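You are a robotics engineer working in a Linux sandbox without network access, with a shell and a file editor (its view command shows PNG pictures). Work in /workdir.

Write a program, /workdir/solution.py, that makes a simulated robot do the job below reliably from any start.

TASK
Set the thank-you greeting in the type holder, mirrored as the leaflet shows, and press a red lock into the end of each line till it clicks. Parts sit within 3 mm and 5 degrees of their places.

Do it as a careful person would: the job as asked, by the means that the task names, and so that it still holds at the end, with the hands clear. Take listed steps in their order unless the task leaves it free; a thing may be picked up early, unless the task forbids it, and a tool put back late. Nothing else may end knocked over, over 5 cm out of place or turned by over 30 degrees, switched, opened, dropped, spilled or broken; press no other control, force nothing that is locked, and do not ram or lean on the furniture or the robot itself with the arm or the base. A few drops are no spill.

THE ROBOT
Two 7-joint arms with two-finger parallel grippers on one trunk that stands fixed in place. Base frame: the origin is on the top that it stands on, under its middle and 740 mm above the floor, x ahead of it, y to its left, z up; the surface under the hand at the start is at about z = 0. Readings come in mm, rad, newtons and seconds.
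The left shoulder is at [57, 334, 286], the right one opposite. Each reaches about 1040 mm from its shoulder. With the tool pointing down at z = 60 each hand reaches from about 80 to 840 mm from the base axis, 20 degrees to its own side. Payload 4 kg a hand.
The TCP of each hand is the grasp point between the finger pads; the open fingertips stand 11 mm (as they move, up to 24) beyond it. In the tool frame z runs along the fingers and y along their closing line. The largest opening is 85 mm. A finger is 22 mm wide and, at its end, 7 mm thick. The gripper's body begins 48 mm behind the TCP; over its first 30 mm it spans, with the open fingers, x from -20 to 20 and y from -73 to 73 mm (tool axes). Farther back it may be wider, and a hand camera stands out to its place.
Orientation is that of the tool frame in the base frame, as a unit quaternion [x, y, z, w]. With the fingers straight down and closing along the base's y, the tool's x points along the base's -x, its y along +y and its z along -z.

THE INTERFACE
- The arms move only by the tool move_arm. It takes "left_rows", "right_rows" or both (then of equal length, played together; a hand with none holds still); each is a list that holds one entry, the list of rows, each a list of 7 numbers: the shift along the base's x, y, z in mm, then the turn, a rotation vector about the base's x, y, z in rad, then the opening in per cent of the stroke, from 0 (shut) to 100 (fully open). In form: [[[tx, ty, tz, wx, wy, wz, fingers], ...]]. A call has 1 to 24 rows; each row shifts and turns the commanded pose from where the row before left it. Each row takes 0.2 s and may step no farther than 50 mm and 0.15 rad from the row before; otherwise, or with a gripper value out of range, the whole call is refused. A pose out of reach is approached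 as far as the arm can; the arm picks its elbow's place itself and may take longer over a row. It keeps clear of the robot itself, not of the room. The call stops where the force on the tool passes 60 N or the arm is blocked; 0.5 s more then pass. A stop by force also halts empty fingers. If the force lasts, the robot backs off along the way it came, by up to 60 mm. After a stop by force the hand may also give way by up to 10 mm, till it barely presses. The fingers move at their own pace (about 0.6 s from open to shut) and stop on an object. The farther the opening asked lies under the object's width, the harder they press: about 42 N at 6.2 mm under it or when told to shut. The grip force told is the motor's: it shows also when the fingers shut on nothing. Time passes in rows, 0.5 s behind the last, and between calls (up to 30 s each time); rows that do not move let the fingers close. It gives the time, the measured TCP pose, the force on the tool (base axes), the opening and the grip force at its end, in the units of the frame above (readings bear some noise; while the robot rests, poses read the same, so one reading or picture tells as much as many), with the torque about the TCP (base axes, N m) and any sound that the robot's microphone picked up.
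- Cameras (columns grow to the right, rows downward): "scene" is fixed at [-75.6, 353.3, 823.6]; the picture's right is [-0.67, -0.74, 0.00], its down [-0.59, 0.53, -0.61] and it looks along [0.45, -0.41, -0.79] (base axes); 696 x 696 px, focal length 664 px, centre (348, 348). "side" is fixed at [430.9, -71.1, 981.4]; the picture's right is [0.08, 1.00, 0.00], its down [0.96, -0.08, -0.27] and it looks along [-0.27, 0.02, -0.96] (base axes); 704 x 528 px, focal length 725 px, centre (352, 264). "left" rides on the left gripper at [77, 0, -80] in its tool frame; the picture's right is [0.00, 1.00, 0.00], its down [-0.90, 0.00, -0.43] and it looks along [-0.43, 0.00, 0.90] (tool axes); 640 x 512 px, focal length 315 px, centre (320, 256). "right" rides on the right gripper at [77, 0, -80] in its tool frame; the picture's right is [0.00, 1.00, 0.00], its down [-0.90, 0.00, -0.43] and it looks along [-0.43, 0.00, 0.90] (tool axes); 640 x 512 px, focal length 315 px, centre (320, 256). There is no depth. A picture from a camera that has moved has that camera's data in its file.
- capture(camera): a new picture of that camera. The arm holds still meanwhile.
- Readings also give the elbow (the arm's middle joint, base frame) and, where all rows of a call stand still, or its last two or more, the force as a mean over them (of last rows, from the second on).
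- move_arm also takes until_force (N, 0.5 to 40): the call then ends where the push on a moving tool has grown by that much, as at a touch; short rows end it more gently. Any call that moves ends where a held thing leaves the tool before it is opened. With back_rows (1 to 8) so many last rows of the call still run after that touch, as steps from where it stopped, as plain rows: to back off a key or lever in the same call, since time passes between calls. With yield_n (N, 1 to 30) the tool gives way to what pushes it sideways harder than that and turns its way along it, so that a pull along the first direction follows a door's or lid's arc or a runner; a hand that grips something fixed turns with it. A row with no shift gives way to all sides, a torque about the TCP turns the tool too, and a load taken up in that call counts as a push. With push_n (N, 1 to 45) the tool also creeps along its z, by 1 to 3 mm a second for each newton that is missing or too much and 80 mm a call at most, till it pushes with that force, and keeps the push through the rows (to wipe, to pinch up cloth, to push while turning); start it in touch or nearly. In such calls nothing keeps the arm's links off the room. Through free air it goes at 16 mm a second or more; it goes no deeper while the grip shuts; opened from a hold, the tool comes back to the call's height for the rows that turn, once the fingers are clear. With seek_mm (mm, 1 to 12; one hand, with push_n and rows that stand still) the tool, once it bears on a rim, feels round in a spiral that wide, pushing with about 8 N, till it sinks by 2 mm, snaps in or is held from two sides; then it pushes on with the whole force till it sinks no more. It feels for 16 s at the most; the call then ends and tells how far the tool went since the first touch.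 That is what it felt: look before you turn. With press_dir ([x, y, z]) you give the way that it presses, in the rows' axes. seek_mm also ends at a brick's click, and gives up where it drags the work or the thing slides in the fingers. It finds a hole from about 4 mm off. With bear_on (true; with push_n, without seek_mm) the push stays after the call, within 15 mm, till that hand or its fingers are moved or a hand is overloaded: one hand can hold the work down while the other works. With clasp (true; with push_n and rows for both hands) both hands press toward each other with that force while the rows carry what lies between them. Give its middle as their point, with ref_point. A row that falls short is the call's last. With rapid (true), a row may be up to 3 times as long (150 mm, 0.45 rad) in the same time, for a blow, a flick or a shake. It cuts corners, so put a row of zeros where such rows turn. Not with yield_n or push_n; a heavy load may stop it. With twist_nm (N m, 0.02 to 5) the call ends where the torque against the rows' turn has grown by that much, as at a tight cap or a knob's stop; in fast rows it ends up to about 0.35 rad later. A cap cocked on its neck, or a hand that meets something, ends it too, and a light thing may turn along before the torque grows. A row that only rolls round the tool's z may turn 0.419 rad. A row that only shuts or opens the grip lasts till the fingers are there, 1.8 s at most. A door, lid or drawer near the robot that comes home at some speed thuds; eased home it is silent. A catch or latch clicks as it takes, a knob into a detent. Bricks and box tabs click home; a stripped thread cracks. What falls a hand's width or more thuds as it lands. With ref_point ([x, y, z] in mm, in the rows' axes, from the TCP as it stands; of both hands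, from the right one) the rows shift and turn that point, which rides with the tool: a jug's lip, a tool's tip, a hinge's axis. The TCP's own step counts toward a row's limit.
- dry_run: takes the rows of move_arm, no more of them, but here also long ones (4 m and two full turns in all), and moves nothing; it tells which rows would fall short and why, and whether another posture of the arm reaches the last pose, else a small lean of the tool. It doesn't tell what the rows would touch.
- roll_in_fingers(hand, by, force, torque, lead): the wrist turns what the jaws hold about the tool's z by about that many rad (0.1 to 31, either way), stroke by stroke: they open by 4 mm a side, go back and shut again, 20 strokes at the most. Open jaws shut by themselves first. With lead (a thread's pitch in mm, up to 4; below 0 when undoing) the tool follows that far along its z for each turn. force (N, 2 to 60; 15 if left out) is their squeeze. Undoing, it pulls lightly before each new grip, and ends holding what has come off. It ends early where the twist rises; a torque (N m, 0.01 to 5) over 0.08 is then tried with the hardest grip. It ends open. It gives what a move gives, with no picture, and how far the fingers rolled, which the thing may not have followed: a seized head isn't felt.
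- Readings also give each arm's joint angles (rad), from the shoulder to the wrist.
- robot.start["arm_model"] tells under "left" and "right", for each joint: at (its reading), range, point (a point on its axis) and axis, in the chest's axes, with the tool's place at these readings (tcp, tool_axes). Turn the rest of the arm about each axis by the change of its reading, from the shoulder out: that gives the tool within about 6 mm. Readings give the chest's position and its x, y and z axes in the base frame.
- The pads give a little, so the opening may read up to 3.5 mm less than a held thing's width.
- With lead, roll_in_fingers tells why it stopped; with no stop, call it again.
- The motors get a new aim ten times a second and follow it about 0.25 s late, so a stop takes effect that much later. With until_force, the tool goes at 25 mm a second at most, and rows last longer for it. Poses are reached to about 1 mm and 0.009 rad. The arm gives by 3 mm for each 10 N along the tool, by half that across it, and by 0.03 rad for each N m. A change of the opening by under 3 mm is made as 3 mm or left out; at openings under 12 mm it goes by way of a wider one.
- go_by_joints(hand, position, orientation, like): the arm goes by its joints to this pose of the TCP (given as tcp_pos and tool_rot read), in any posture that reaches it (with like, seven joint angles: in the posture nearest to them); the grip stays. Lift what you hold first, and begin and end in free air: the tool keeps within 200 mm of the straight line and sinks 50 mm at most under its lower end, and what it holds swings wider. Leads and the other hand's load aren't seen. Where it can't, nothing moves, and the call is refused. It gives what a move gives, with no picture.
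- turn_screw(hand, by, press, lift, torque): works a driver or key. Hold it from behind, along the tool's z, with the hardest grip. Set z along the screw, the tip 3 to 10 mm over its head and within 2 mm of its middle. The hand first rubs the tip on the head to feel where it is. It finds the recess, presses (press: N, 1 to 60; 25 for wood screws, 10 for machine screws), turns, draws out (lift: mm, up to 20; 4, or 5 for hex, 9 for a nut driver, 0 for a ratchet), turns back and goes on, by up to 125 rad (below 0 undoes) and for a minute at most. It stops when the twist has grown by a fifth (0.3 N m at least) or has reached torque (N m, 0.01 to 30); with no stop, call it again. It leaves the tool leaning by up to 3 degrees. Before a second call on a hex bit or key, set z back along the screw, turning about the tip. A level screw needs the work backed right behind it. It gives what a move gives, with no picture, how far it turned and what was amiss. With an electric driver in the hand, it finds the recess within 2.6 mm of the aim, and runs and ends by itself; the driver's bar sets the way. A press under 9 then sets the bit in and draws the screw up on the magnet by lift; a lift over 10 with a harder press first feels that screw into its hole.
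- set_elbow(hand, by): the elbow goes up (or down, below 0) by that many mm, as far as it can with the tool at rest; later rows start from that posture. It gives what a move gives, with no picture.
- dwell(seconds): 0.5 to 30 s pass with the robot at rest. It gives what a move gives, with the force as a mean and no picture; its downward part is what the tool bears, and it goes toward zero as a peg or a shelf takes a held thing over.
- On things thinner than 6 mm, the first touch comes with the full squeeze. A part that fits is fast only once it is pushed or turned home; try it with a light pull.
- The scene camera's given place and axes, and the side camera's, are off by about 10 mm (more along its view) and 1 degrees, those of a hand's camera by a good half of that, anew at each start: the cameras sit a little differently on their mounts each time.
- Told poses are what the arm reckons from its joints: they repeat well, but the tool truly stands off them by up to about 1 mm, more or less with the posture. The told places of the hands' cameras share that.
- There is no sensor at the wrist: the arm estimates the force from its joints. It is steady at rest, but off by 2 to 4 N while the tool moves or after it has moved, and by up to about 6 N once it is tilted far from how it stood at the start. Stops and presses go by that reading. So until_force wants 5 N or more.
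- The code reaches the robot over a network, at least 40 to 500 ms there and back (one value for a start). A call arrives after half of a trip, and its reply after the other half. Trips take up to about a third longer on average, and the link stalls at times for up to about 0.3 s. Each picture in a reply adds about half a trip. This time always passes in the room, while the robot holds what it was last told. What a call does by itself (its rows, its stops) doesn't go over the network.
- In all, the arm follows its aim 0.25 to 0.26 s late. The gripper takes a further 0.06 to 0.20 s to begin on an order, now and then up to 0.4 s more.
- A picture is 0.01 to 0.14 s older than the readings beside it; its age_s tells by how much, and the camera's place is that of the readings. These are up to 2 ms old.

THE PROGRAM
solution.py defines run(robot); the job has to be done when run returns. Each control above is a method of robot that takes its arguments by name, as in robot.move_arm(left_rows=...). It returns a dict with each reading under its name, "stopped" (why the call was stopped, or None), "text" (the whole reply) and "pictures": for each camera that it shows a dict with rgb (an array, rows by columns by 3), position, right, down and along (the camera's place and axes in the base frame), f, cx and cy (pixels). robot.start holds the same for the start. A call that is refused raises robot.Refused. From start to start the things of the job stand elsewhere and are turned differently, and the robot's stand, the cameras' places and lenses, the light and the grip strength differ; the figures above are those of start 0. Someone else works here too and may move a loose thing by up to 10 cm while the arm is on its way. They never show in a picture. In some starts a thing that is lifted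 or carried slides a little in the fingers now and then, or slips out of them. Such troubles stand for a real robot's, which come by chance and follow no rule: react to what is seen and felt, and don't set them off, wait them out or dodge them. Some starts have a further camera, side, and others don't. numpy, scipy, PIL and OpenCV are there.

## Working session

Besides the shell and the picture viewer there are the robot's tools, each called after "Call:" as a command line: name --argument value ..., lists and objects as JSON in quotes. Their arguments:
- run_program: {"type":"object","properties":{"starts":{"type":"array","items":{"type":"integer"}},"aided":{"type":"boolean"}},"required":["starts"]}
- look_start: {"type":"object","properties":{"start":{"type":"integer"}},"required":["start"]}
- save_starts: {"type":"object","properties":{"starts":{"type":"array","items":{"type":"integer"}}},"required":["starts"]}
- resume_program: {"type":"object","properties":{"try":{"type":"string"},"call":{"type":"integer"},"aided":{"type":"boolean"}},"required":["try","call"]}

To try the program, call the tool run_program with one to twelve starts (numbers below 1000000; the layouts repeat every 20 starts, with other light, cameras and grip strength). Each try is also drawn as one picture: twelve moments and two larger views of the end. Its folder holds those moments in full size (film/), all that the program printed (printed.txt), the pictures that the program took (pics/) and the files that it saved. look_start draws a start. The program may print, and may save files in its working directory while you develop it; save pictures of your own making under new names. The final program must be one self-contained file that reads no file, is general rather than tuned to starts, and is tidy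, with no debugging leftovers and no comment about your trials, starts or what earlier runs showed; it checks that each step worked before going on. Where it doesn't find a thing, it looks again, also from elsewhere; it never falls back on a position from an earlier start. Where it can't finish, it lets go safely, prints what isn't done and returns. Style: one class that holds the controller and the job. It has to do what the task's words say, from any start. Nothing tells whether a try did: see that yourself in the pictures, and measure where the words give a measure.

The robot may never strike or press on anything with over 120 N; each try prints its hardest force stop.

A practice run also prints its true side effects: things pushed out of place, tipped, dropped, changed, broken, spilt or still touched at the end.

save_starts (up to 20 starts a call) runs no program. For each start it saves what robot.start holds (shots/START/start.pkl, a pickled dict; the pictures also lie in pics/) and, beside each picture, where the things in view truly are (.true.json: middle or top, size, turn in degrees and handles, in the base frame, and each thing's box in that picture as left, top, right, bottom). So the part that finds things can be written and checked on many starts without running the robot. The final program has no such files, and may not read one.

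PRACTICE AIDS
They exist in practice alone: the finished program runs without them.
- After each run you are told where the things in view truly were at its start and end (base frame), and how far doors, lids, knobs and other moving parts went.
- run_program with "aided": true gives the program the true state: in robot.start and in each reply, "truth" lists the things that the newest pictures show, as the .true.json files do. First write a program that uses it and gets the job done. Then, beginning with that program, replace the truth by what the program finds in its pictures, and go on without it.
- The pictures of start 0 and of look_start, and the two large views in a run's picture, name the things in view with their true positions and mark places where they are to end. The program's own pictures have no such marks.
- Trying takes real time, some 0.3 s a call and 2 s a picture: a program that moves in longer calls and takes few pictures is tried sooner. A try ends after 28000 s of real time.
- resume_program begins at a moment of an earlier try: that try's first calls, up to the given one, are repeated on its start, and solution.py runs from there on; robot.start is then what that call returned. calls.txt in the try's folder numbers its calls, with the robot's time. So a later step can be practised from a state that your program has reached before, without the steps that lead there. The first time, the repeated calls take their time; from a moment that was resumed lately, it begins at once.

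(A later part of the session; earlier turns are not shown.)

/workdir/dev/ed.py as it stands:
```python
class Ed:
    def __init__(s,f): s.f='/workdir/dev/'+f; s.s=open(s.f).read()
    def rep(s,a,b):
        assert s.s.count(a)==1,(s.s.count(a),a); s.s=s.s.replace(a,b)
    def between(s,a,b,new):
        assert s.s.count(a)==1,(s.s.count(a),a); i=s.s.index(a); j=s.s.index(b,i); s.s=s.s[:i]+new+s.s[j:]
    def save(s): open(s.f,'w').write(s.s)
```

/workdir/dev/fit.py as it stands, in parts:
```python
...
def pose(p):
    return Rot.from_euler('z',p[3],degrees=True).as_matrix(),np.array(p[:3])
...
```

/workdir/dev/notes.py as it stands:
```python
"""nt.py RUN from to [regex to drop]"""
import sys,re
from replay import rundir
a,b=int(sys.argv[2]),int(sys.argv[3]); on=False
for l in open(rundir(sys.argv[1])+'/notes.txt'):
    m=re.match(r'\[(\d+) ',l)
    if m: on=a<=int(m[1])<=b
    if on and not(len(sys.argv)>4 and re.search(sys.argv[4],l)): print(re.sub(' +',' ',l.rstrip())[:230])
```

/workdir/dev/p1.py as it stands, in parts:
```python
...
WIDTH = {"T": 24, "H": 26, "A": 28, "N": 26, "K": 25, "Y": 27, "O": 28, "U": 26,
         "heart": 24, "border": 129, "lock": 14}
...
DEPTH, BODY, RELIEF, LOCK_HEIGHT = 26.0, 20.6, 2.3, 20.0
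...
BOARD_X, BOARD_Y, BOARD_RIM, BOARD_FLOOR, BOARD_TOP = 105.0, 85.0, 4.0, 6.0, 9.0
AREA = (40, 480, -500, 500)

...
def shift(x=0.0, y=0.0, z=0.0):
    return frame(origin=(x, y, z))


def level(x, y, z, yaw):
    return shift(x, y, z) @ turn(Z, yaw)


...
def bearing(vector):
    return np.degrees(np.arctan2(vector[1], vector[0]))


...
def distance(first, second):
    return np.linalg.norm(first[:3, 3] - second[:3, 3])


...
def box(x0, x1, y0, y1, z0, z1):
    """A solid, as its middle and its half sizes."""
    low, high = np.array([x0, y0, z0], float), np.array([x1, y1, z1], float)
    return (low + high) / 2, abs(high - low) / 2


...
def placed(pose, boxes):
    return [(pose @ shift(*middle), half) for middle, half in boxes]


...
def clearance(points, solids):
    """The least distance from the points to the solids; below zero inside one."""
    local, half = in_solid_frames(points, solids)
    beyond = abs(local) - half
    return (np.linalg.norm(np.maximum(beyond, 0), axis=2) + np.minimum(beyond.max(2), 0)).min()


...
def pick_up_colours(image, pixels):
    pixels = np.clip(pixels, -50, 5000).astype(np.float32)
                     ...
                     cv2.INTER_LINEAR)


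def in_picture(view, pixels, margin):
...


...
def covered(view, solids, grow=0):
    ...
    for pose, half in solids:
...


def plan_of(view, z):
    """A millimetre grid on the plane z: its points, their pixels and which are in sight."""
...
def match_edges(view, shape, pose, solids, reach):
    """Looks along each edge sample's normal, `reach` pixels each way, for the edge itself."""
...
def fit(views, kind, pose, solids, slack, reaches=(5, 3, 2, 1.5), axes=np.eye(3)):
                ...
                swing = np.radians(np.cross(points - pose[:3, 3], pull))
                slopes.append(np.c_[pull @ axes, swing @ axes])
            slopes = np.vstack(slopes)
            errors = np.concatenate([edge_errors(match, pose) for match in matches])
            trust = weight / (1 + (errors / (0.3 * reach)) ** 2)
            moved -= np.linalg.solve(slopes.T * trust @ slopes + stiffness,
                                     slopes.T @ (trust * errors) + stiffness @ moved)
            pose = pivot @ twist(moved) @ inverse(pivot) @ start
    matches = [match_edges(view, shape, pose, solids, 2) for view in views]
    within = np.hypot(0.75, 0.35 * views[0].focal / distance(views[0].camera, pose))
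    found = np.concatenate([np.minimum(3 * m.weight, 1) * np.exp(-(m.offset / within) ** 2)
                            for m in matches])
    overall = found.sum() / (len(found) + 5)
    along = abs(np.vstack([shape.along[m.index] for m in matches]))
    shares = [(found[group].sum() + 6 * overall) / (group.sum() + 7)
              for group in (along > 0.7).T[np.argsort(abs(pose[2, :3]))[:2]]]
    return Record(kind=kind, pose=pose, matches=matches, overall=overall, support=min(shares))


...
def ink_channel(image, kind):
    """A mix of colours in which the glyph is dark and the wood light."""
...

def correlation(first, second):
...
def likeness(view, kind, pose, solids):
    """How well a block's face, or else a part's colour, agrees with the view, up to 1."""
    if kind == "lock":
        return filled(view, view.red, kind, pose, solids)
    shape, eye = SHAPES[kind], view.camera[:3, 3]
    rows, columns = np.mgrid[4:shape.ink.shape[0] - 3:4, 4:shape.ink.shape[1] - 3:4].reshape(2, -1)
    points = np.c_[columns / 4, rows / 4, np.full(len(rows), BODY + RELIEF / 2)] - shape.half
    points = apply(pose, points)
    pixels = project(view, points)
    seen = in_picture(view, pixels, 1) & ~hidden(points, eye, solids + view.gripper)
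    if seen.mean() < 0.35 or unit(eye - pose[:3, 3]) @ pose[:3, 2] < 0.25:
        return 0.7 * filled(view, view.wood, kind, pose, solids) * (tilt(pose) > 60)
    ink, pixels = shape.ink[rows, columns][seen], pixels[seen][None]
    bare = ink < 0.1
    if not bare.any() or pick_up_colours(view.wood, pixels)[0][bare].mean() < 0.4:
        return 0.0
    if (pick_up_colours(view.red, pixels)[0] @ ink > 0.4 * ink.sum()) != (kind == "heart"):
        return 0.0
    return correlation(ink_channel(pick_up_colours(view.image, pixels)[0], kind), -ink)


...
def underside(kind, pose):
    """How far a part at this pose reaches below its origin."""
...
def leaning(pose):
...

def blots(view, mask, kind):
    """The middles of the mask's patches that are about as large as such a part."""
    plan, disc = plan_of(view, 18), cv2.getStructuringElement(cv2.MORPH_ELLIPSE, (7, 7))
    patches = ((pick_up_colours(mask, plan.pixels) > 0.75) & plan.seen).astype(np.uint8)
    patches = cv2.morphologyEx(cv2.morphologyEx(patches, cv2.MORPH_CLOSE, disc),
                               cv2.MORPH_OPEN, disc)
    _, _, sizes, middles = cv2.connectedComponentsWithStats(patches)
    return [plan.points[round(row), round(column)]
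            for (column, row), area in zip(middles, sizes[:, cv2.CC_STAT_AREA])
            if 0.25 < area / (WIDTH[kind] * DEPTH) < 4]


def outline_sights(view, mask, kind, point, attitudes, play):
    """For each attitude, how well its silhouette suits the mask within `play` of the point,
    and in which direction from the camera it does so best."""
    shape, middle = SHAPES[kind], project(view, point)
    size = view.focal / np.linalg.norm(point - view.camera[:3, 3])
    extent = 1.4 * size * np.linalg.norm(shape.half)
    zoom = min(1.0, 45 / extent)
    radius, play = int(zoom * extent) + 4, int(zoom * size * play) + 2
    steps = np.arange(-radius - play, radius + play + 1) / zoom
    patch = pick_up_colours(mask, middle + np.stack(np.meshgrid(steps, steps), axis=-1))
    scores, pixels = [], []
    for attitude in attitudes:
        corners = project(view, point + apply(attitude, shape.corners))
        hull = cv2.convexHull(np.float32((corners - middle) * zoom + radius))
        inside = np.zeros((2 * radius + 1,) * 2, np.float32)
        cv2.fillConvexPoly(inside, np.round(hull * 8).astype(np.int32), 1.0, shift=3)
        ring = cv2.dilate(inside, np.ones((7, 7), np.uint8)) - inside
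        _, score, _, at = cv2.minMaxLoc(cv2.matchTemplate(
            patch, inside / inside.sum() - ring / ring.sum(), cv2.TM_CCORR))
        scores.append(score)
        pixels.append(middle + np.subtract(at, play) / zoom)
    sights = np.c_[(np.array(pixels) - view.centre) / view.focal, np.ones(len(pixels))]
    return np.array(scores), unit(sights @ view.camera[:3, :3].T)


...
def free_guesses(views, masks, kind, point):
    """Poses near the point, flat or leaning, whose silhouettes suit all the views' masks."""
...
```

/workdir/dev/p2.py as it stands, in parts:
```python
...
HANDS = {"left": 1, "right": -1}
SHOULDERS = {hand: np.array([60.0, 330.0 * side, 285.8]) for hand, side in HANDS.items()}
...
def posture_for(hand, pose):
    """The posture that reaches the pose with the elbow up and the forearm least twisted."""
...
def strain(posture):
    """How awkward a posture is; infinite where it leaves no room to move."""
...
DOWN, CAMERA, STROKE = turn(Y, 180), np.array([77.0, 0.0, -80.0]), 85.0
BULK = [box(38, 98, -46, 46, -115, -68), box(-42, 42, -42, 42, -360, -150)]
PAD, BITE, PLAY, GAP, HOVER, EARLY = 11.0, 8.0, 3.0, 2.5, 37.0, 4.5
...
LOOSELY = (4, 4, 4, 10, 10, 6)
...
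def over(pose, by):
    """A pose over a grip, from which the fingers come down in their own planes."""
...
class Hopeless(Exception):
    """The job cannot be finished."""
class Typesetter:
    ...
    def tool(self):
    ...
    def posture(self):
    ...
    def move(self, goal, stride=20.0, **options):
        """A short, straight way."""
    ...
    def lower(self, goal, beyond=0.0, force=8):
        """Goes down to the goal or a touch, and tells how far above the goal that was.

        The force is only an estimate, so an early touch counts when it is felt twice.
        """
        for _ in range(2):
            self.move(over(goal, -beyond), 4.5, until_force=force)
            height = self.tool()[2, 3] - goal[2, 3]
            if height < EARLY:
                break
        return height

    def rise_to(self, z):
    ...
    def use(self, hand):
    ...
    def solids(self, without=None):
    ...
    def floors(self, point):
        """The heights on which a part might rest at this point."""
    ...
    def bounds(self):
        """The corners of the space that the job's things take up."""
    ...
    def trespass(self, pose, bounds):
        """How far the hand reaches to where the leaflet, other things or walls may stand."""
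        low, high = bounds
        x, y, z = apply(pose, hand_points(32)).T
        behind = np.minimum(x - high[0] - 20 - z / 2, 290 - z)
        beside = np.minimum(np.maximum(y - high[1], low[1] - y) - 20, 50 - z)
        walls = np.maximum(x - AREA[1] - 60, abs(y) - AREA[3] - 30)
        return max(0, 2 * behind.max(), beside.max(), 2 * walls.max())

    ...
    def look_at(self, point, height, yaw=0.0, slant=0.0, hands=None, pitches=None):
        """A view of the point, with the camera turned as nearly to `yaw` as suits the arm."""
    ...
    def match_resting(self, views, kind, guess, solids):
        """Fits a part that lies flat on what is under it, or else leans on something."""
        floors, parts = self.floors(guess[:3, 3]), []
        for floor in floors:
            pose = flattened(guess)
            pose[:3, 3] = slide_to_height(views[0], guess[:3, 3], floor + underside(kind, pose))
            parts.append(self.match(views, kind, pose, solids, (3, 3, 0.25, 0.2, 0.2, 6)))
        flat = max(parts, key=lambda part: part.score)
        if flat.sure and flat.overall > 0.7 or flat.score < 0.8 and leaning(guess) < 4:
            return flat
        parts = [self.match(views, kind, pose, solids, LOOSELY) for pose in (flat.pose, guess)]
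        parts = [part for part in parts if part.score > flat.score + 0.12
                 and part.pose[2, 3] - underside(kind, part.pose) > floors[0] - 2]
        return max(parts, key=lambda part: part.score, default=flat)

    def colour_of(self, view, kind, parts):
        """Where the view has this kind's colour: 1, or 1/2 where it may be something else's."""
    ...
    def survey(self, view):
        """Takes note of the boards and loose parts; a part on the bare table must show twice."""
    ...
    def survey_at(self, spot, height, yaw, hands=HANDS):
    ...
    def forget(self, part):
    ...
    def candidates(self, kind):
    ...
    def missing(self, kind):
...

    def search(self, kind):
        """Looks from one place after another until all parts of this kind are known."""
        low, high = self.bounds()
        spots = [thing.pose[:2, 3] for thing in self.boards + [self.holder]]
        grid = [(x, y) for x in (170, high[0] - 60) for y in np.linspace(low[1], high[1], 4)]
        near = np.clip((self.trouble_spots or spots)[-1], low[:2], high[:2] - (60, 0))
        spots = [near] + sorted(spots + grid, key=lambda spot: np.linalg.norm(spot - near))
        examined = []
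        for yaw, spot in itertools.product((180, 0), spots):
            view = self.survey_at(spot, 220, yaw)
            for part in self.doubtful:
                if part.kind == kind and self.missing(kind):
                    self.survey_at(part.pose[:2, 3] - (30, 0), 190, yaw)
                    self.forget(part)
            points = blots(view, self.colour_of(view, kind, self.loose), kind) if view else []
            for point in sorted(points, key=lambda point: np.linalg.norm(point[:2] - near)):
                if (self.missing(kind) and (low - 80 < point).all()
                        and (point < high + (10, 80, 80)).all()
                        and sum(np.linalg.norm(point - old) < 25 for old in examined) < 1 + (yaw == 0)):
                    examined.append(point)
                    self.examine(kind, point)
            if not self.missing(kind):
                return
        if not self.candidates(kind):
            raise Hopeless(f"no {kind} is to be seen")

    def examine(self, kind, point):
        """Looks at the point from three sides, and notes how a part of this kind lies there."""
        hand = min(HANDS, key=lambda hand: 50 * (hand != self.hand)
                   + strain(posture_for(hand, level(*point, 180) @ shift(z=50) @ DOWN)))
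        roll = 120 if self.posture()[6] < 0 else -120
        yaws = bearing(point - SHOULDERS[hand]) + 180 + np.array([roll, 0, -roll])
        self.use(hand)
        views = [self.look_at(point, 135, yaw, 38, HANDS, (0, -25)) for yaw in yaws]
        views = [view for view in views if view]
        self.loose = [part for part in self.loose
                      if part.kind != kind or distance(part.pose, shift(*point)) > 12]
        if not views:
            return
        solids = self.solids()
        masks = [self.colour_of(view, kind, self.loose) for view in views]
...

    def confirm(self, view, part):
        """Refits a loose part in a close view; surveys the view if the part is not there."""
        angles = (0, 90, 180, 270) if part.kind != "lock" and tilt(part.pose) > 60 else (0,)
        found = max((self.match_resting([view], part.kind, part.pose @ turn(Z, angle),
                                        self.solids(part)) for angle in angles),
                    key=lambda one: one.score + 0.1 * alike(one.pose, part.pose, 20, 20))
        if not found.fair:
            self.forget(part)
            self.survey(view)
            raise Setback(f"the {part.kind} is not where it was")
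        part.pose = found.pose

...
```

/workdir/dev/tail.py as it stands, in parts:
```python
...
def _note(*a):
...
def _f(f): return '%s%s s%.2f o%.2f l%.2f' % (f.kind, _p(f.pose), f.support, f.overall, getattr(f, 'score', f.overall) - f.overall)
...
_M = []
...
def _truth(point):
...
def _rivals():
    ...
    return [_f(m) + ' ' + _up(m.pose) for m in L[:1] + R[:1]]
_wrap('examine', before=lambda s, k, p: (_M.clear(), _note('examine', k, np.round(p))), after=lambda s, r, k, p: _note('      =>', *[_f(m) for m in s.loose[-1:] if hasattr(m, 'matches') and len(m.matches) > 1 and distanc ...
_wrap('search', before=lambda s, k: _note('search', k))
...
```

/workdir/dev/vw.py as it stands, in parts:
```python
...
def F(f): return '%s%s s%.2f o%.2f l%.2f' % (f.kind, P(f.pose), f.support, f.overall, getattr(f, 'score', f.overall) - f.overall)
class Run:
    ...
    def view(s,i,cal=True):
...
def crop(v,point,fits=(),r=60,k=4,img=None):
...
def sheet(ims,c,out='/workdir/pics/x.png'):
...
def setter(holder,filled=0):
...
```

View /workdir/pics/x.png

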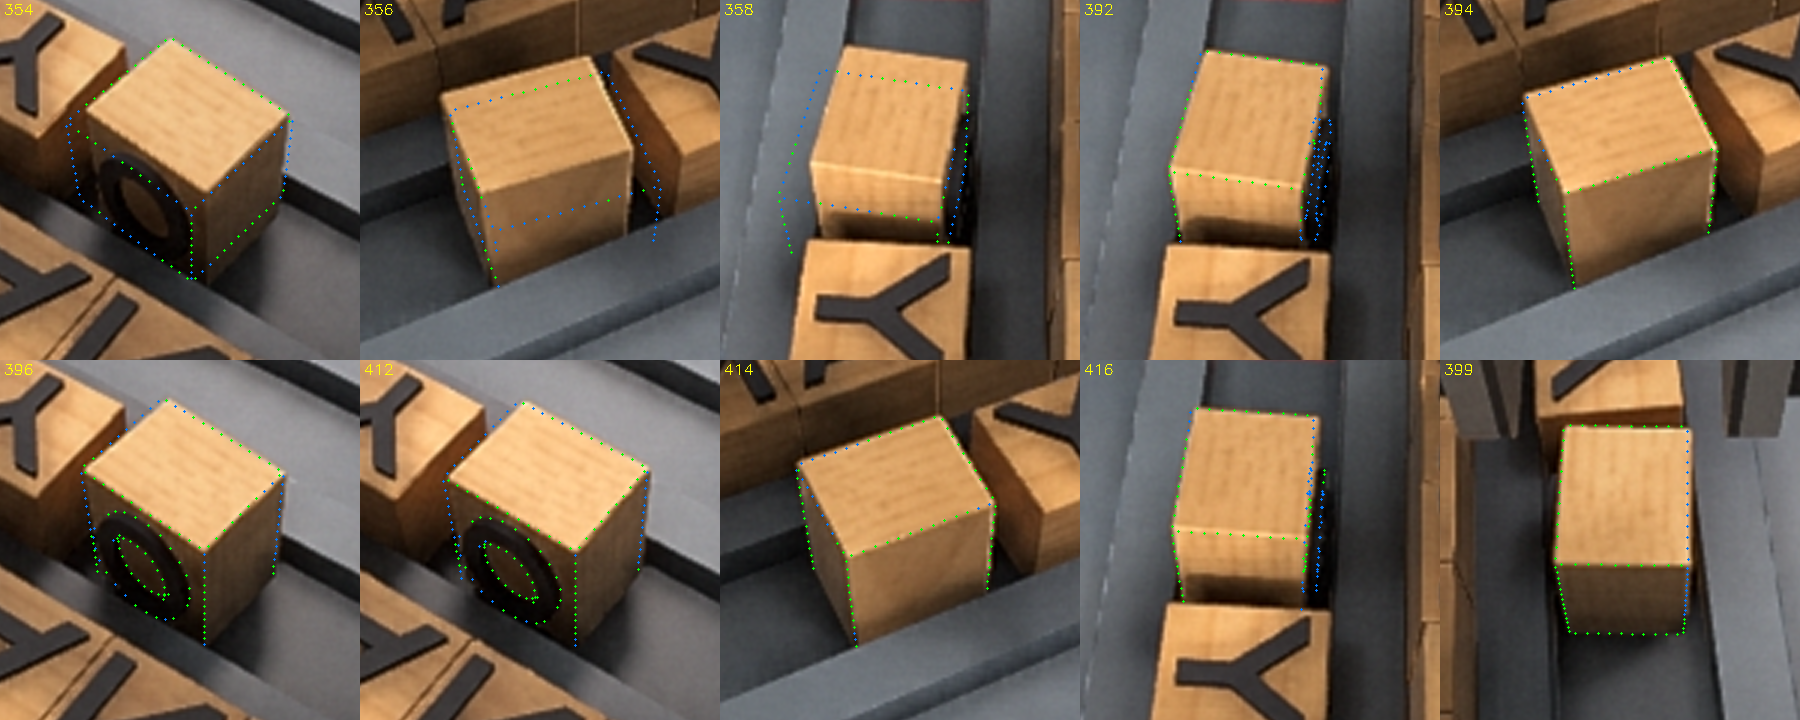

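```bash
cd /workdir; python3 - <<'E'
import sys; sys.path.insert(0,'dev')
from vw import *
R=Run('14.5'); v=R.view(412); p=(261,-72,20)
ims=[crop(v,p,r=60,k=3),crop(v,p,r=60,k=3,img=v.red),crop(v,p,r=60,k=3,img=v.wood)]
R=Run('14.7')
full=[]
for i in (426,442):
    v=R.view(i); full+= [np.ascontiguousarray(v.rgb[::-1,::-1]), np.dstack([(v.wood*255).astype(np.uint8),((v.warmth>0.27)*255).astype(np.uint8),(v.red*255).astype(np.uint8)])[::-1,::-1]]
R=Run('14.5')
for i in (424,439):
    v=R.view(i); full+= [np.ascontiguousarray(v.rgb[::-1,::-1]), np.dstack([(v.wood*255).astype(np.uint8),((v.warmth>0.27)*255).astype(np.uint8),(v.red*255).astype(np.uint8)])[::-1,::-1]]
sheet(ims+[ims[0]*0]+[cv2.resize(f,(450,360)) for f in full],4)
E
python3 dev/notes.py 14.7 137 200 "fingers|last|^ [A-Za-z]*\(|lower|holder" | cut -c1-300;  python3 dev/notes.py 14.7 242 300 "fingers|last|^ [A-Za-z]*\(|lower|holder" | cut -c1-300
```

```text
[137 291s] PRINT Trying again: dropped on purpose.
[141 306s] survey left
 heart(302.7 72.7 16.3 y2.5 t0.0) s0.77 o0.79 l0.94
 lock(190.7 57.6 16.0 y87.6 t0.1) s0.84 o0.81 l1.00
[141 306s] inspect ['T', 'H', 'A', 'N'] min 9
[141 306s] search K
[143 320s] survey left
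 heart(302.6 71.3 16.4 y2.5 t0.0) s0.80 o0.84 l0.96
 O(297.3 114.7 16.3 y88.3 t0.0) s0.86 o0.79 l0.97
 U(245.1 116.8 16.3 y-93.3 t0.0) s0.63 o0.77 l0.89
 lock(190.6 56.6 16.0 y88.2 t0.0) s0.77 o0.77 l1.00
 lock(192.9 202.9 12.8 y-136.4 t93.7) s0.86 o0.82 l1.00
 lock(193.2 119.0 16.0 y88.3 t0.0) s0.77 o0.74 l1.00
[143 320s] examine K [271. 174. 18.]
[149 338s] => K(271.3 174.4 19.0 y-77.0 t179.9) s0.91 o0.88 l0.70 | K(271.3 174.3 19.0 y-77.0 t179.3) s0.89 o0.88 l0.70 up[0, 0, -1] lean1 K(272.0 172.5 17.7 y101.8 t88.4) s0.33 o0.39 l0.54 up[-1, 0, 0] lean2 TRUE letter k block [
[149 338s] PLAN K left K (271.3 174.4 19.0 y-77.0 t179.9) -> (240.0 54.0 18.5 y-90.0 t90.0) pitch -30 cost 90 [16, 52, 12] [15, 98, -169]
[153 351s] confirm K (271.3 174.4 19.0 y-77.0 t179.9)
[153 351s] -> K(271.6 173.8 19.3 y-77.4 t179.2) s0.89 o0.83 l0.70 K(271.6 173.8 19.3 y102.6 t179.2) s0.89 o0.83 l0.70 H
[158 357s] REFUSED go_by_joints it found no way there; nothing moved
[162 368s] held 1 K(238.9 52.2 77.7 y-89.8 t89.8) s0.79 o0.77 l0.70 change [0.29, -0.3, -0.97, -0.01, 0.0, -0.03]
[166 375s] PLAN K right K (239.6 54.1 18.5 y-89.8 t90.0) -> (240.0 194.0 16.3 y-90.0 t0.0) pitch -30 cost 120 [-9, 77, -14] [-34, -71, -9]
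[177 396s] confirm K (239.6 54.1 18.5 y-89.8 t90.0)
[177 396s] -> K(239.6 54.8 18.5 y-89.8 t90.0) s0.69 o0.78 l0.80 K(239.6 56.2 19.1 y178.5 t90.1) s0.52 o0.51 l0.27 H
[177 396s] PRINT Trying again: the K lies otherwise than it seemed.
[180 406s] survey right
 lock(190.6 58.1 16.0 y87.4 t0.1) s0.72 o0.82 l1.00
[180 406s] inspect ['T', 'H', 'A', 'N'] min 9
[180 406s] PLAN K right K (239.6 54.8 18.5 y-89.8 t90.0) -> (240.0 194.0 16.3 y90.0 t0.0) pitch -30 cost 90 [-9, 77, -14] [-34, -71, -9]
[184 417s] confirm K (239.6 54.8 18.5 y-89.8 t90.0)
[184 417s] -> K(239.6 55.0 18.5 y-89.9 t90.0) s0.61 o0.75 l0.80 K(239.5 56.4 19.1 y0.6 t90.1) s0.45 o0.46 l0.33 H
[197 438s] held 1 K(239.8 193.4 73.7 y90.2 t0.4) s0.86 o0.85 l0.92 change [-0.38, 0.12, 0.31, 0.02, 0.17, -0.06]
[242 515s] PRINT Trying again: dropped on purpose.
[245 520s] survey left
 heart(302.7 73.6 16.3 y2.6 t0.0) s0.78 o0.80 l0.94
 lock(190.6 58.7 16.0 y-92.5 t0.1) s0.85 o0.85 l1.00
[245 520s] inspect ['T', 'H', 'A', 'N', 'K'] min 9
[245 520s] search heart
[248 534s] survey left
 Y(300.7 -279.2 16.3 y-1.9 t0.0) s0.73 o0.72 l0.95
[248 534s] examine heart [ 259. -189. 18.]
[254 553s] => heart(258.9 -189.0 13.0 y111.2 t179.9) s0.80 o0.80 l0.70 | heart(258.9 -189.0 13.2 y111.2 t179.6) s0.84 o0.81 l0.70 up[0, 0, -1] lean0 heart(259.3 -188.9 13.2 y112.7 t105.3) s0.35 o0.34 l0.70 up[0, -1, 0] lean16 TRUE
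[254 553s] PLAN heart right heart (258.9 -189.0 13.0 y111.2 t179.9) -> (260.0 194.0 18.0 y-90.0 t90.0) pitch -30 cost 120 [-35, 39, -13] [-37, -68, -8]
[264 576s] confirm heart (258.9 -189.0 13.0 y111.2 t179.9)
[264 576s] -> heart(258.8 -188.9 12.4 y110.7 t179.9) s0.87 o0.82 l0.70 heart(258.8 -188.9 12.4 y-69.3 t179.9) s0.87 o0.82 l0.70 H
[277 596s] held 1 heart(260.0 193.2 76.0 y-89.9 t90.2) s0.66 o0.79 l0.70 change [0.13, 0.25, -0.42, -0.02, -0.31, 0.13]
[281 603s] PLAN heart right heart (260.3 194.8 18.0 y-89.9 t90.0) -> (260.0 194.0 16.3 y-120.0 t0.0) pitch -30 cost 117 [-8, 108, -17] [17, -77, 6]
[291 620s] confirm heart (260.3 194.8 18.0 y-89.9 t90.0)
[291 620s] -> heart(259.6 195.6 18.4 y-90.3 t91.9) s0.72 o0.73 l0.80 heart(259.6 195.6 18.4 y-90.3 t91.8) s0.72 o0.73 l0.80 H
[291 620s] PRINT Trying again: the heart lies otherwise than it seemed.
[295 630s] survey right
 lock(190.6 59.0 16.0 y87.1 t0.1) s0.76 o0.84 l1.00
[295 630s] inspect ['T', 'H', 'A', 'N', 'K'] min 9
[295 630s] PLAN heart right heart (302.7 73.6 16.3 y2.6 t0.0) -> (280.0 54.0 16.3 y-0.0 t0.0) pitch 0 cost 0 [0, 38, -34] [0, 34, -30]
[298 640s] confirm heart (302.7 73.6 16.3 y2.6 t0.0)
[298 640s] -> heart(302.5 73.0 16.3 y2.5 t0.0) s0.90 o0.89 l0.95 H
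```

View /workdir/pics/x.png

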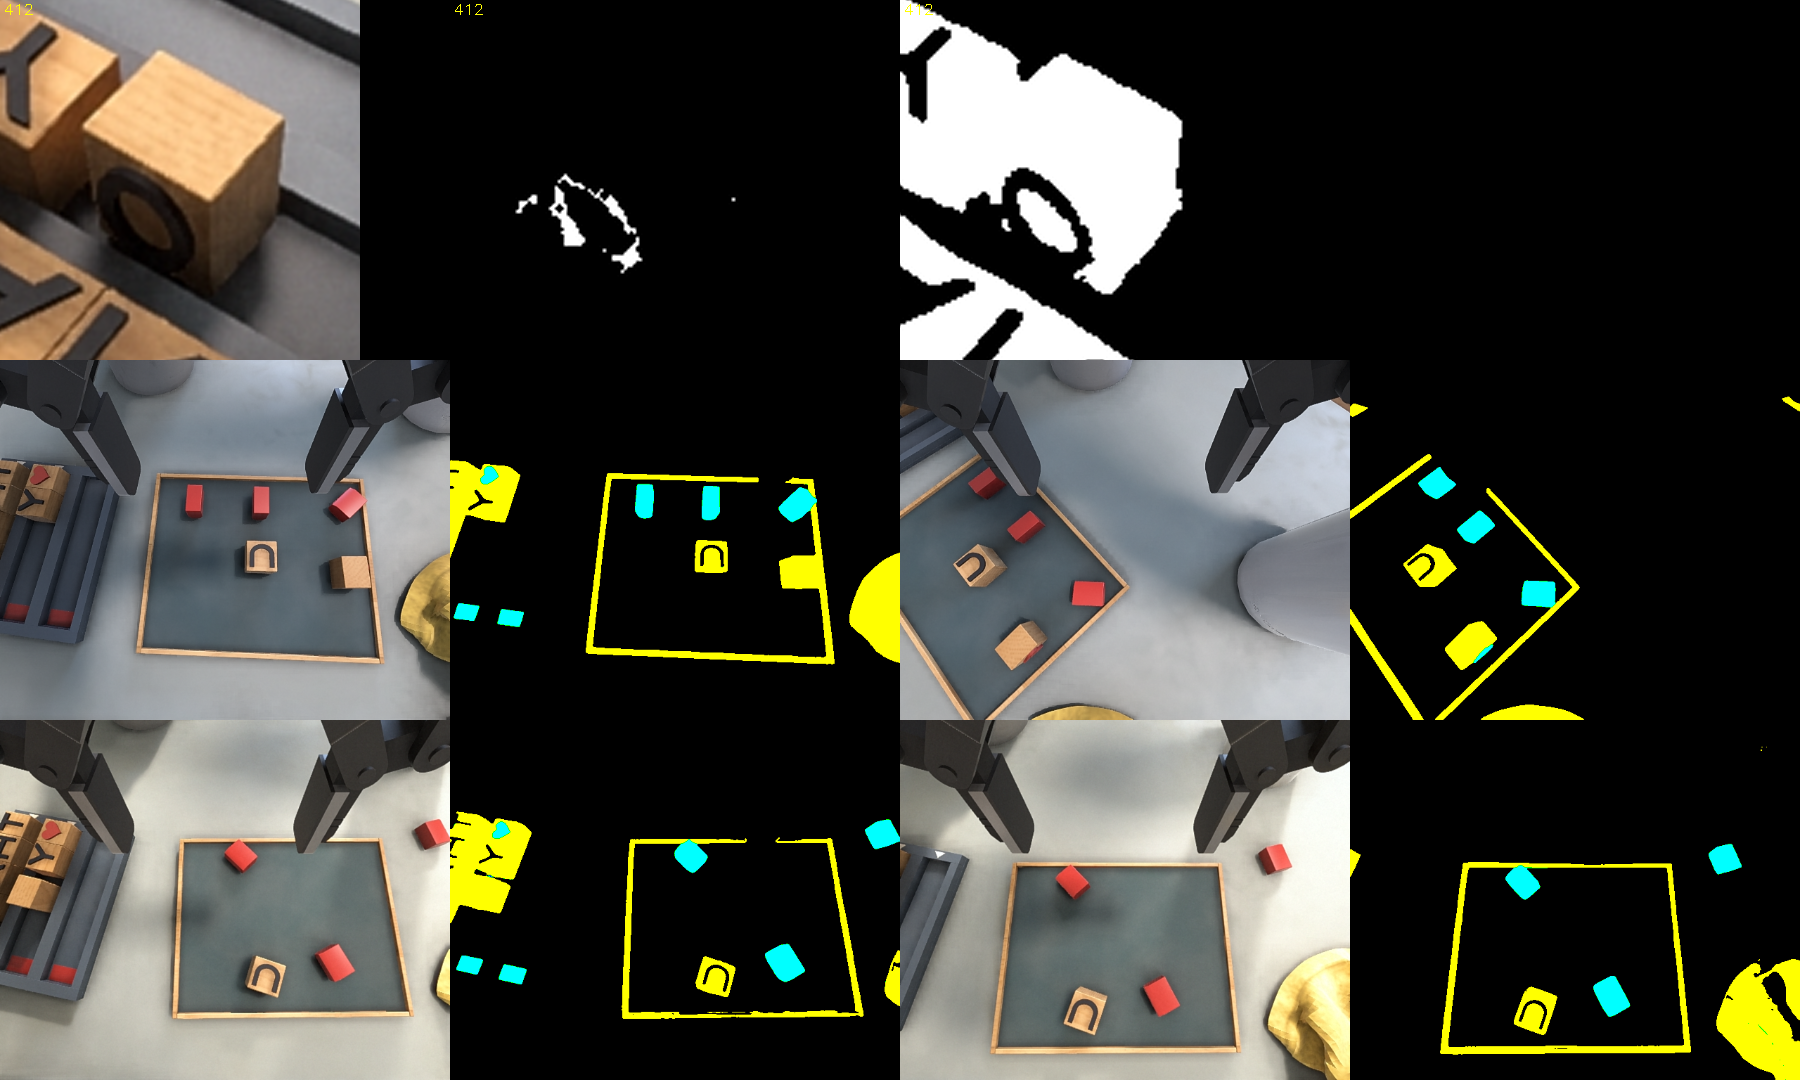

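```bash
cd /workdir/dev; python3 - <<'E'
from ed import Ed
e=Ed('p1.py')
e.rep('''    bare = ink < 0.1
    if not bare.any() or pick_up_colours(view.wood, pixels)[0][bare].mean() < 0.4:
        return 0.0
    if (pick_up_colours(view.red, pixels)[0] @ ink > 0.4 * ink.sum()) != (kind == "heart"):
        return 0.0
    return correlation(ink_channel(pick_up_colours(view.image, pixels)[0], kind), -ink)
''','''    colours, wood, red = (pick_up_colours(one, pixels)[0] for one in (view.image, view.wood, view.red))
    bare = ink < 0.1
    if not bare.any() or wood[bare].mean() < 0.4:
        return 0.0
    red *= colours[:, 0] > 0.55 * np.median(colours[bare, 0])
    if (red @ ink > 0.4 * ink.sum()) != (kind == "heart"):
        return 0.0
    return correlation(ink_channel(colours, kind), -ink)
''')
e.rep('''    matches = [match_edges(view, shape, pose, solids, 2) for view in views]
    within =''','''    matches = [match_edges(view, shape, pose, solids, 2) for view in views]
    for match in matches:  # Each view may be off by a little as a whole.
        pulls = match.normal.T * match.weight / (1 + match.offset ** 2)
        match.offset -= match.normal @ np.linalg.solve(pulls @ match.normal + 4 * np.eye(2),
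                                                       pulls @ match.offset)
    within =''')
e.between('''def blots(view, mask, kind):''','''def outline_sights(''','''def blots(view, mask, kind):
    """The middles of the mask's patches that show whole and are about as large as such a part."""
    plan, disc = plan_of(view, 18), cv2.getStructuringElement(cv2.MORPH_ELLIPSE, (7, 7))
    patches = (pick_up_colours(mask, plan.pixels) > 0.75).astype(np.uint8)
    patches = cv2.morphologyEx(cv2.morphologyEx(patches, cv2.MORPH_CLOSE, disc),
                               cv2.MORPH_OPEN, disc)
    _, labels, sizes, middles = cv2.connectedComponentsWithStats(patches)
    cut = set(labels[~in_picture(view, plan.pixels, 4)])
    return [plan.points[round(row), round(column)] for label, (column, row) in enumerate(middles)
            if 0.25 < sizes[label, cv2.CC_STAT_AREA] / (WIDTH[kind] * DEPTH) < 4
            and label not in cut and plan.seen[round(row), round(column)]]


''')
e.rep("AREA = (40, 480, -500, 500)","AREA = (40, 520, -540, 540)")
e.save()
e=Ed('p2.py')
e.rep('''BULK = [box(38, 98, -46, 46, -115, -68), box(-42, 42, -42, 42, -360, -150)]''',
'''BULK = [box(38, 98, -46, 46, -115, -68), box(-54, 54, -46, 46, -150, -76),
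        box(-46, 46, -46, 46, -360, -150)]''')
e.rep('''        """Goes down to the goal or a touch, and tells how far above the goal that was.

        The force is only an estimate, so an early touch counts when it is felt twice.
        """
        for _ in range(2):
            self.move(over(goal, -beyond), 4.5, until_force=force)
            height = self.tool()[2, 3] - goal[2, 3]
            if height < EARLY:
                break
        return height
''','''        """Goes down to the goal or a touch, and tells how far above the goal that was."""
        self.move(over(goal, -beyond), 4.5, until_force=force)
        return self.tool()[2, 3] - goal[2, 3]
''')
e.rep('''        beside = np.minimum(np.maximum(y - high[1], low[1] - y) - 20, 50 - z)
        walls = np.maximum(x - AREA[1] - 60, abs(y) - AREA[3] - 30)''','''        beside = np.minimum(np.maximum(y - high[1], low[1] - y) - 20, 70 - z)
        walls = np.maximum(x - AREA[1] - 20, abs(y) - AREA[3])''')
e.rep('''        parts = [self.match(views, kind, pose, solids, LOOSELY) for pose in (flat.pose, guess)]
        parts = [part for part in parts if part.score > flat.score + 0.12
                 and part.pose[2, 3] - underside(kind, part.pose) > floors[0] - 2]
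''','''        tipped = self.match(views, kind, flat.pose, solids, LOOSELY)
        parts = [self.match(views, kind, guess, solids, (4, 4, 0.3, 10, 10, 6))]
        parts = [part for part in parts + [tipped] * (leaning(tipped.pose) > 5)
                 if part.score > flat.score + 0.12
                 and part.pose[2, 3] - underside(kind, part.pose) > floors[0] - 2]
''')
e.between('''    def search(self, kind):''','''    def confirm(self, view, part):''','''    def search(self, kind):
        """Looks from one place after another until all parts of this kind are known."""
        low, high = self.bounds()
        spots = [thing.pose[:2, 3] for thing in self.boards + [self.holder]]
        grid = [(x, y) for x in (160, high[0] - 40) for y in np.linspace(low[1], high[1], 5)]
        near = np.clip((self.trouble_spots or spots)[-1], low[:2], high[:2] - (40, 0))
        spots = sorted(spots + grid, key=lambda spot: np.linalg.norm(spot - near))
        examined = []
        for spot, yaw in itertools.product([near] + spots, (0, 180)):
            view = self.survey_at(spot, 220, yaw)
            for part in self.doubtful:
                if part.kind == kind and self.missing(kind):
                    self.survey_at(part.pose[:2, 3] - (30, 0), 190, yaw)
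                    self.forget(part)
            points = blots(view, self.colour_of(view, kind, self.loose), kind) if view else []
            for point in sorted(points, key=lambda point: np.linalg.norm(point[:2] - near)):
                before = sum(np.linalg.norm(point - old) < 25 for old in examined)
                if self.missing(kind) and before < 2:
                    examined.append(point)
                    self.examine(kind, point, 60 * before)
            if not self.missing(kind):
                return
        if not self.candidates(kind):
            raise Hopeless(f"no {kind} is to be seen")

    def identify(self, views, kind, point):
        """How a part of this kind lies near the point, by the views that show its colour there."""
        around = [box(*np.ravel(point[:, None] + (-12, 12)))]
        masks = [self.colour_of(view, kind, self.loose) for view in views]
        sights = [(view, mask) for view, mask in zip(views, masks)
                  if (mask[covered(view, placed(np.eye(4), around))] == 1).sum() > 50]
        if len(sights) < 2:
            return None
        (views, masks), solids = zip(*sights), self.solids()
        best = max((self.match(views, kind, guess, solids, LOOSELY)
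                    for guess in free_guesses(views, masks, kind, point)),
                   key=lambda part: part.score)
        part = self.match_resting(views, kind, best.pose, solids)
        return part if part.fair and clearance(part.pose[None, :3, 3], solids) > 4 else None

    def examine(self, kind, point, turned=0):
        """Looks at the point from three sides, and notes how a part of this kind lies there."""
        self.use(min(HANDS, key=lambda hand: 50 * (hand != self.hand)
                     + strain(posture_for(hand, level(*point, 180) @ shift(z=50) @ DOWN))))
        roll = 120 if self.posture()[6] < 0 else -120
        yaws = bearing(point - SHOULDERS[self.hand]) + 180 + turned + np.array([roll, 0, -roll])
        views = [self.look_at(point, 135, yaw, 38, HANDS, (0, -25)) for yaw in yaws]
        views = [view for view in views if view]
        self.loose = [part for part in self.loose
                      if part.kind != kind or distance(part.pose, shift(*point)) > 12]
        part = self.identify(views, kind, point)
        if part:
            part.checked = True
            self.loose.append(part)
        else:
            for view in views:
                self.survey(view)

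''')
e.save()
e=Ed('tail.py')
e.rep("before=lambda s, k, p: (_M.clear(), _note('examine', k, np.round(p))), after=lambda s, r, k, p: _note('      =>', *[_f(m) for m in s.loose[-1:] if hasattr(m, 'matches') and len(m.matches) > 1 and distance(m.pose, shift(*p)) < 40], '|', *_rivals(), _truth(p)))",
"before=lambda s, k, p, *a: _note('examine', k, np.round(p)))\n_wrap('identify', before=lambda s, *a: _M.clear(), after=lambda s, r, v, k, p: _note('      =>', _f(r) if r else None, '|', *_rivals(), _truth(p)))")
e.save()
E
cat > exreg.py <<'E'
"""Replays the examinations of earlier runs offline."""
from vw import *
for name in sys.argv[1:]:
    R=Run(name); lines=R.notes.split('\n'); holder=None; filled=0; boards=[]
    for j,l in enumerate(lines):
        m=re.search(r'holder\((\S+) (\S+) \S+ y(\S+)',l) or re.search(r'calibrated .*\((\S+) (\S+) \S+ y(\S+)',l)
        if m: holder=[float(x) for x in m.groups()]
        m=re.search(r'board\((\S+) (\S+) \S+ y(\S+)',l)
        if m: boards.append(Record(kind='board',pose=level(float(m[1]),float(m[2]),0,float(m[3]))))
        m=re.search(r"inspect (\[.*\])",l)
        if m: filled=len(eval(m[1]))
        m=re.match(r'\[(\d+) .*examine (\w+) \[(.*)\]',l)
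        if m:
            i0=int(m[1]); kind=m[2]; point=np.array(m[3].split(),float)
            end=next((x for x in lines[j:] if '=>' in x),None)
            if not end: continue
            i1=int(end[1:].split()[0])
            t=setter((holder[0],holder[1],0,holder[2]),max(filled,11 if kind=='lock' else 0)); t.boards=boards[:2]
            views=[R.view(c) for c in R.caps if i0<c<=i1]
            t0=time.time(); p=t.identify(views,kind,point)
            tr=''
            for c in range(i1,0,-1):
                T=R.L[c][2].get('truth') if isinstance(R.L[c][2],dict) else None
                if T:
                    T=T['things'] if isinstance(T,dict) else T; q=min(T,key=lambda q:np.linalg.norm(q['centre']-point)); tr='%s %s t%s %s'%(q['name'],q['centre'],q.get('tilt'),q.get('foot_top_z')); break
            print(name,i0,kind,point,'NEW',F(p) if p else None,'OLD',end.split('=>')[1].split('|')[0].strip(),tr,'%.0fs'%(time.time()-t0),flush=True)
E
python3 exreg.py 14.5 14.6 14.7 12.1 12.3 2>&1 | cut -c1-250
```

```text
14.5 123 A [ 333. -333.   18.] NEW A(337.3 -341.9 16.8 y-89.7 t0.1) s0.78 o0.77 l0.86 OLD A(337.2 -341.9 16.8 y-89.7 t0.1) s0.65 o0.61 l0.85 letter a block [337.0, -342.0, 18.0] t0 [6.0, 29.0] 4s
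Traceback (most recent call last):
  File "/workdir/dev/exreg.py", line 20, in <module>
    t0=time.time(); p=t.identify(views,kind,point)
                      ~~~~~~~~~~^^^^^^^^^^^^^^^^^^
  File "/workdir/solution.py", line 1289, in identify
    masks = [self.colour_of(view, kind, self.loose) for view in views]
           ^^^^^^^^^^^^^^^^^^^^^^^^^^^^^^^^^^^^^^^^^^^^^^^^^^
  File "/workdir/solution.py", line 1178, in match_resting
    return max(parts, key=lambda part: part.score, default=flat)
                                      ^^^^^^^^^^^^^^^^^^^^^^^^^^
TypeError: can't multiply sequence by non-int of type 'numpy.bool'
```

```bash
cd /workdir/dev; python3 - <<'E'
from ed import Ed
e=Ed('p2.py')
e.rep('''        tipped = self.match(views, kind, flat.pose, solids, LOOSELY)
        parts = [self.match(views, kind, guess, solids, (4, 4, 0.3, 10, 10, 6))]
        parts = [part for part in parts + [tipped] * (leaning(tipped.pose) > 5)
                 if part.score > flat.score + 0.12
''','''        parts = [self.match(views, kind, guess, solids, (4, 4, 0.3, 10, 10, 6))]
        tipped = self.match(views, kind, flat.pose, solids, LOOSELY)
        if leaning(tipped.pose) > 5:
            parts.append(tipped)
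        parts = [part for part in parts if part.score > flat.score + 0.12
''')
e.rep("        for spot, yaw in itertools.product([near] + spots, (0, 180)):","        for yaw, spot in [(180, near), (0, near), *itertools.product((0, 180), spots)]:")
e.save()
E
python3 exreg.py 14.5 14.6 14.7 12.1 12.3 2>&1 | cut -c1-250
```

```text
14.5 123 A [ 333. -333.   18.] NEW A(337.3 -341.9 16.8 y-89.7 t0.1) s0.78 o0.77 l0.86 OLD A(337.2 -341.9 16.8 y-89.7 t0.1) s0.65 o0.61 l0.85 letter a block [337.0, -342.0, 18.0] t0 [6.0, 29.0] 4s
14.5 200 N [ 367. -138.   18.] NEW N(369.5 -138.2 12.5 y173.2 t90.0) s0.59 o0.64 l0.64 OLD N(369.5 -138.2 12.5 y173.2 t90.0) s0.58 o0.61 l0.64 letter n block [371.0, -138.0, 13.0] t90 [0.0, 26.0] 4s
14.5 352 O [259. -73.  18.] NEW O(260.9 -71.7 19.9 y73.2 t90.1) s0.61 o0.65 l0.64 OLD  letter o block [260.0, -73.0, 20.0] t90 [6.0, 34.0] 4s
14.5 389 O [260. -74.  18.] NEW O(260.4 -71.7 19.7 y73.1 t90.0) s0.63 o0.66 l0.64 OLD O(260.4 -71.6 19.6 y72.9 t90.1) s0.53 o0.59 l0.64 letter o block [260.0, -73.0, 20.0] t90 [6.0, 34.0] 4s
14.5 410 O [261. -72.  18.] NEW O(261.3 -71.6 19.9 y77.3 t90.0) s0.66 o0.71 l0.65 OLD  letter o block [261.0, -73.0, 20.0] t90 [6.0, 34.0] 4s
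14.5 424 O [342. 288.  18.] NEW None OLD  line lock [324.0, 198.0, 13.0] t90 [6.0, 20.0] 4s
Traceback (most recent call last):
  File "/workdir/dev/exreg.py", line 17, in <module>
    i1=int(end[1:].split()[0])
ValueError: invalid literal for int() with base 10: "_wrap('examine',"
```

```bash
cd /workdir/dev; sed -i "s/if '=>' in x),None)/if '=>' in x and x[0]=='['),None)/" exreg.py; python3 exreg.py 14.6 14.7 12.1 12.3 2>&1 | cut -c1-250; cat plansim.py
```

```text
14.6 159 heart [256. -68.  18.] NEW heart(257.7 -67.8 21.9 y14.8 t65.0) s0.74 o0.76 l0.71 OLD heart(257.7 -67.8 21.9 y14.8 t65.0) s0.71 o0.71 l0.71 heart type block [258.0, -67.0, 22.0] t65 [6.0, 39.0] 4s
14.6 369 border [ 225. -322.   18.] NEW border(211.3 -322.0 20.6 y8.0 t90.0) s0.71 o0.78 l0.70 OLD border(211.3 -322.0 20.6 y8.0 t90.0) s0.71 o0.77 l0.70 wavy border stamp [212.0, -323.0, 21.0] t90 [6.0, 37.0] 10s
14.6 446 lock [183. 160.  16.] NEW lock(183.8 159.9 16.1 y90.0 t0.1) s0.84 o0.83 l1.00 OLD lock(183.8 159.9 16.1 y-90.0 t0.1) s0.82 o0.82 l1.00 line lock [183.0, 160.0, 16.0] t0 [6.0, 26.0] 4s
14.6 461 lock [188. 206.  13.] NEW lock(188.9 205.8 12.8 y-103.9 t90.0) s0.89 o0.88 l1.00 OLD lock(188.9 205.8 12.8 y-104.0 t90.0) s0.88 o0.86 l1.00 line lock [188.0, 206.0, 13.0] t90 [6.0, 20.0] 3s
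14.6 467 lock [183.  98.  16.] NEW lock(183.7 97.7 15.8 y89.7 t0.1) s0.85 o0.81 l1.00 OLD lock(183.7 97.7 15.8 y89.7 t0.1) s0.81 o0.79 l1.00 line lock [183.0, 98.0, 16.0] t0 [6.0, 26.0] 4s
14.6 494 lock [149.   8.   7.] NEW lock(148.9 7.7 6.8 y123.8 t89.9) s0.78 o0.81 l1.00 OLD  line lock [148.0, 8.0, 7.0] t90 [0.0, 14.0] 2s
14.6 524 lock [149.   8.   7.] NEW lock(149.0 7.5 7.0 y123.9 t89.9) s0.77 o0.80 l1.00 OLD  line lock [148.0, 8.0, 7.0] t90 [0.0, 14.0] 2s
14.7 143 K [271. 174.  18.] NEW K(271.3 174.4 19.0 y103.0 t179.9) s0.91 o0.88 l0.70 OLD K(271.3 174.4 19.0 y-77.0 t179.9) s0.91 o0.88 l0.70 letter k block [271.0, 175.0, 18.0] t180 [6.0, 29.0] 4s
14.7 248 heart [ 259. -189.   18.] NEW heart(258.9 -189.0 13.0 y111.2 t179.9) s0.86 o0.83 l0.70 OLD heart(258.9 -189.0 13.0 y111.2 t179.9) s0.80 o0.80 l0.70 letter k block [267.0, -140.0, 18.0] t0 [6.0, 29.0] 4s
14.7 371 O [299. -12.  18.] NEW O(298.2 -11.7 12.7 y-164.5 t179.9) s0.84 o0.85 l0.70 OLD O(298.2 -11.7 12.7 y15.5 t179.9) s0.83 o0.81 l0.70 letter o block [273.0, -2.0, 85.0] t47 [65.0, 106.0] 4s
14.7 426 O [287. 259.  18.] NEW None OLD  heart type block [260.0, 196.0, 18.0] t90 [6.0, 30.0] 4s
14.7 442 O [258. 266.  18.] NEW None OLD  heart type block [260.0, 196.0, 18.0] t90 [6.0, 30.0] 4s
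12.1 276 lock [190. 238.  13.] NEW lock(190.4 238.4 13.0 y145.4 t90.0) s0.91 o0.91 l1.00 OLD lock(190.4 238.4 13.0 y145.4 t90.0) s0.87 o0.86 l1.00  3s
12.1 290 lock [141.  95.   7.] NEW lock(140.8 95.1 6.9 y41.1 t90.0) s0.84 o0.84 l1.00 OLD lock(140.7 95.1 6.9 y41.1 t90.0) s0.80 o0.80 l1.00  3s
12.1 296 lock [290. 329.   7.] NEW lock(290.1 329.6 7.1 y-96.2 t90.0) s0.76 o0.76 l1.00 OLD lock(290.1 329.6 7.1 y-96.1 t90.0) s0.60 o0.66 l1.00  3s
12.3 118 A [ 175. -198.   18.] NEW A(174.8 -198.6 18.9 y23.8 t152.6) s0.79 o0.78 l0.70 OLD A(174.8 -198.6 18.9 y23.8 t152.5) s0.76 o0.77 l0.70  4s
12.3 140 A [ 158. -192.   18.] NEW A(158.9 -191.9 13.0 y-7.7 t90.0) s0.71 o0.71 l0.68 OLD A(158.9 -191.9 13.0 y-7.8 t90.0) s0.67 o0.69 l0.68  3s
12.3 369 lock [190. 184.  13.] NEW lock(190.6 184.3 13.1 y-17.0 t90.0) s0.83 o0.83 l0.99 OLD lock(190.6 184.3 13.1 y-16.9 t90.0) s0.78 o0.79 l0.99  3s
12.3 384 lock [183. 110.  16.] NEW lock(182.8 110.3 16.1 y89.5 t0.1) s0.79 o0.79 l1.00 OLD lock(182.8 110.3 16.1 y89.5 t0.1) s0.72 o0.73 l1.00  3s
12.3 390 lock [183.  48.  17.] NEW lock(182.8 48.2 16.1 y89.9 t0.1) s0.78 o0.79 l1.00 OLD lock(182.8 48.2 16.1 y-90.1 t0.1) s0.78 o0.76 l1.00  3s
import sys,os; sys.path[:0]=['/workdir/dev','/workdir']; os.chdir('/workdir')
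from vw import *
from tl import truth
def kind_of(n):
    return 'lock' if 'lock' in n.split() else 'border' if 'border' in n else 'heart' if 'heart' in n else n.split()[1].upper() if n.startswith('letter') else None
def world(s,rng):
    T=truth(s); h=[t for t in T if t['name']=='type holder'][0]
    t=setter((*h['centre'][:2],0,h['yaw'])); groups={True:[],False:[]}
    for p in T:
        k=kind_of(p['name'])
        if not k: continue
        rest=np.eye(4) if p['tilt']<30 else turn(Y,rng.choice([-90,90])) if p['foot_top_z'][1]-p['foot_top_z'][0]<22 else turn(X,rng.choice([-90,90]))
        pose=level(*p['centre'][:2],p['foot_top_z'][0]+underside(k,rest),p['yaw'])@rest
        t.loose.append(Record(kind=k,pose=pose,checked=True))
        if p['foot_top_z'][0]>3: groups[p['centre'][1]>h['centre'][1]].append((t.loose[-1],p['yaw']))
    for g in groups.values():
        ys=[y for _,y in g if abs(y+90)<25]; yaw=max(set(ys),key=ys.count) if ys else -90
        pts=apply(turn(Z,-yaw),np.vstack([apply(p.pose,SHAPES[p.kind].corners) for p,_ in g])); c=apply(turn(Z,yaw),(pts.min(0)+pts.max(0))/2)
        t.boards.append(Record(kind='board',pose=level(c[0],c[1],0,yaw)))
    return t,[x for x in T if 'leaflet' in x['name']]
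def simulate(t,verbose=False):
    out=[]
    for slot in t.slots:
        for n in range(8):
            try: m=t.plan(slot)
            except Hopeless as e: out.append('HOPELESS %s %s'%(slot.kind,[P(p.pose) for p in t.candidates(slot.kind)])); return out
            t.hand=m.hand; t.forget(m.part)
            out.append('%s%s%s%s'%(m.part.kind,m.hand[0],'' if m.slot else '*',' %d/%d'%(m.cost,m.grip.pitch) if m.cost>90 or m.grip.pitch else '')+(P(m.pose)+P(m.target) if verbose else ''))
            if m.slot: slot.filled=True; break
            t.loose.append(Record(kind=m.part.kind,pose=m.target,checked=True)); t.misses.append(m.target@m.grip.pose)
        else: out.append('LOOP'); return out
        if slot.kind=='lock':
            top=t.in_holder(slot).pose@shift(-5.5,0,LOCK_HEIGHT/2+fingertip(0))
            c=min(t.cost_of(h,top@turn(Z,a)@DOWN,t.bounds(),0) for h in HANDS for a in(0,180))
            if c>30: out.append('PRESS %.0f'%c)
    return out
if __name__=='__main__':
  for s in range(20):
    t0=time.time(); t,_=world(s,np.random.default_rng(s)); print(s,', '.join(simulate(t)),'%.0fs'%(time.time()-t0))
```

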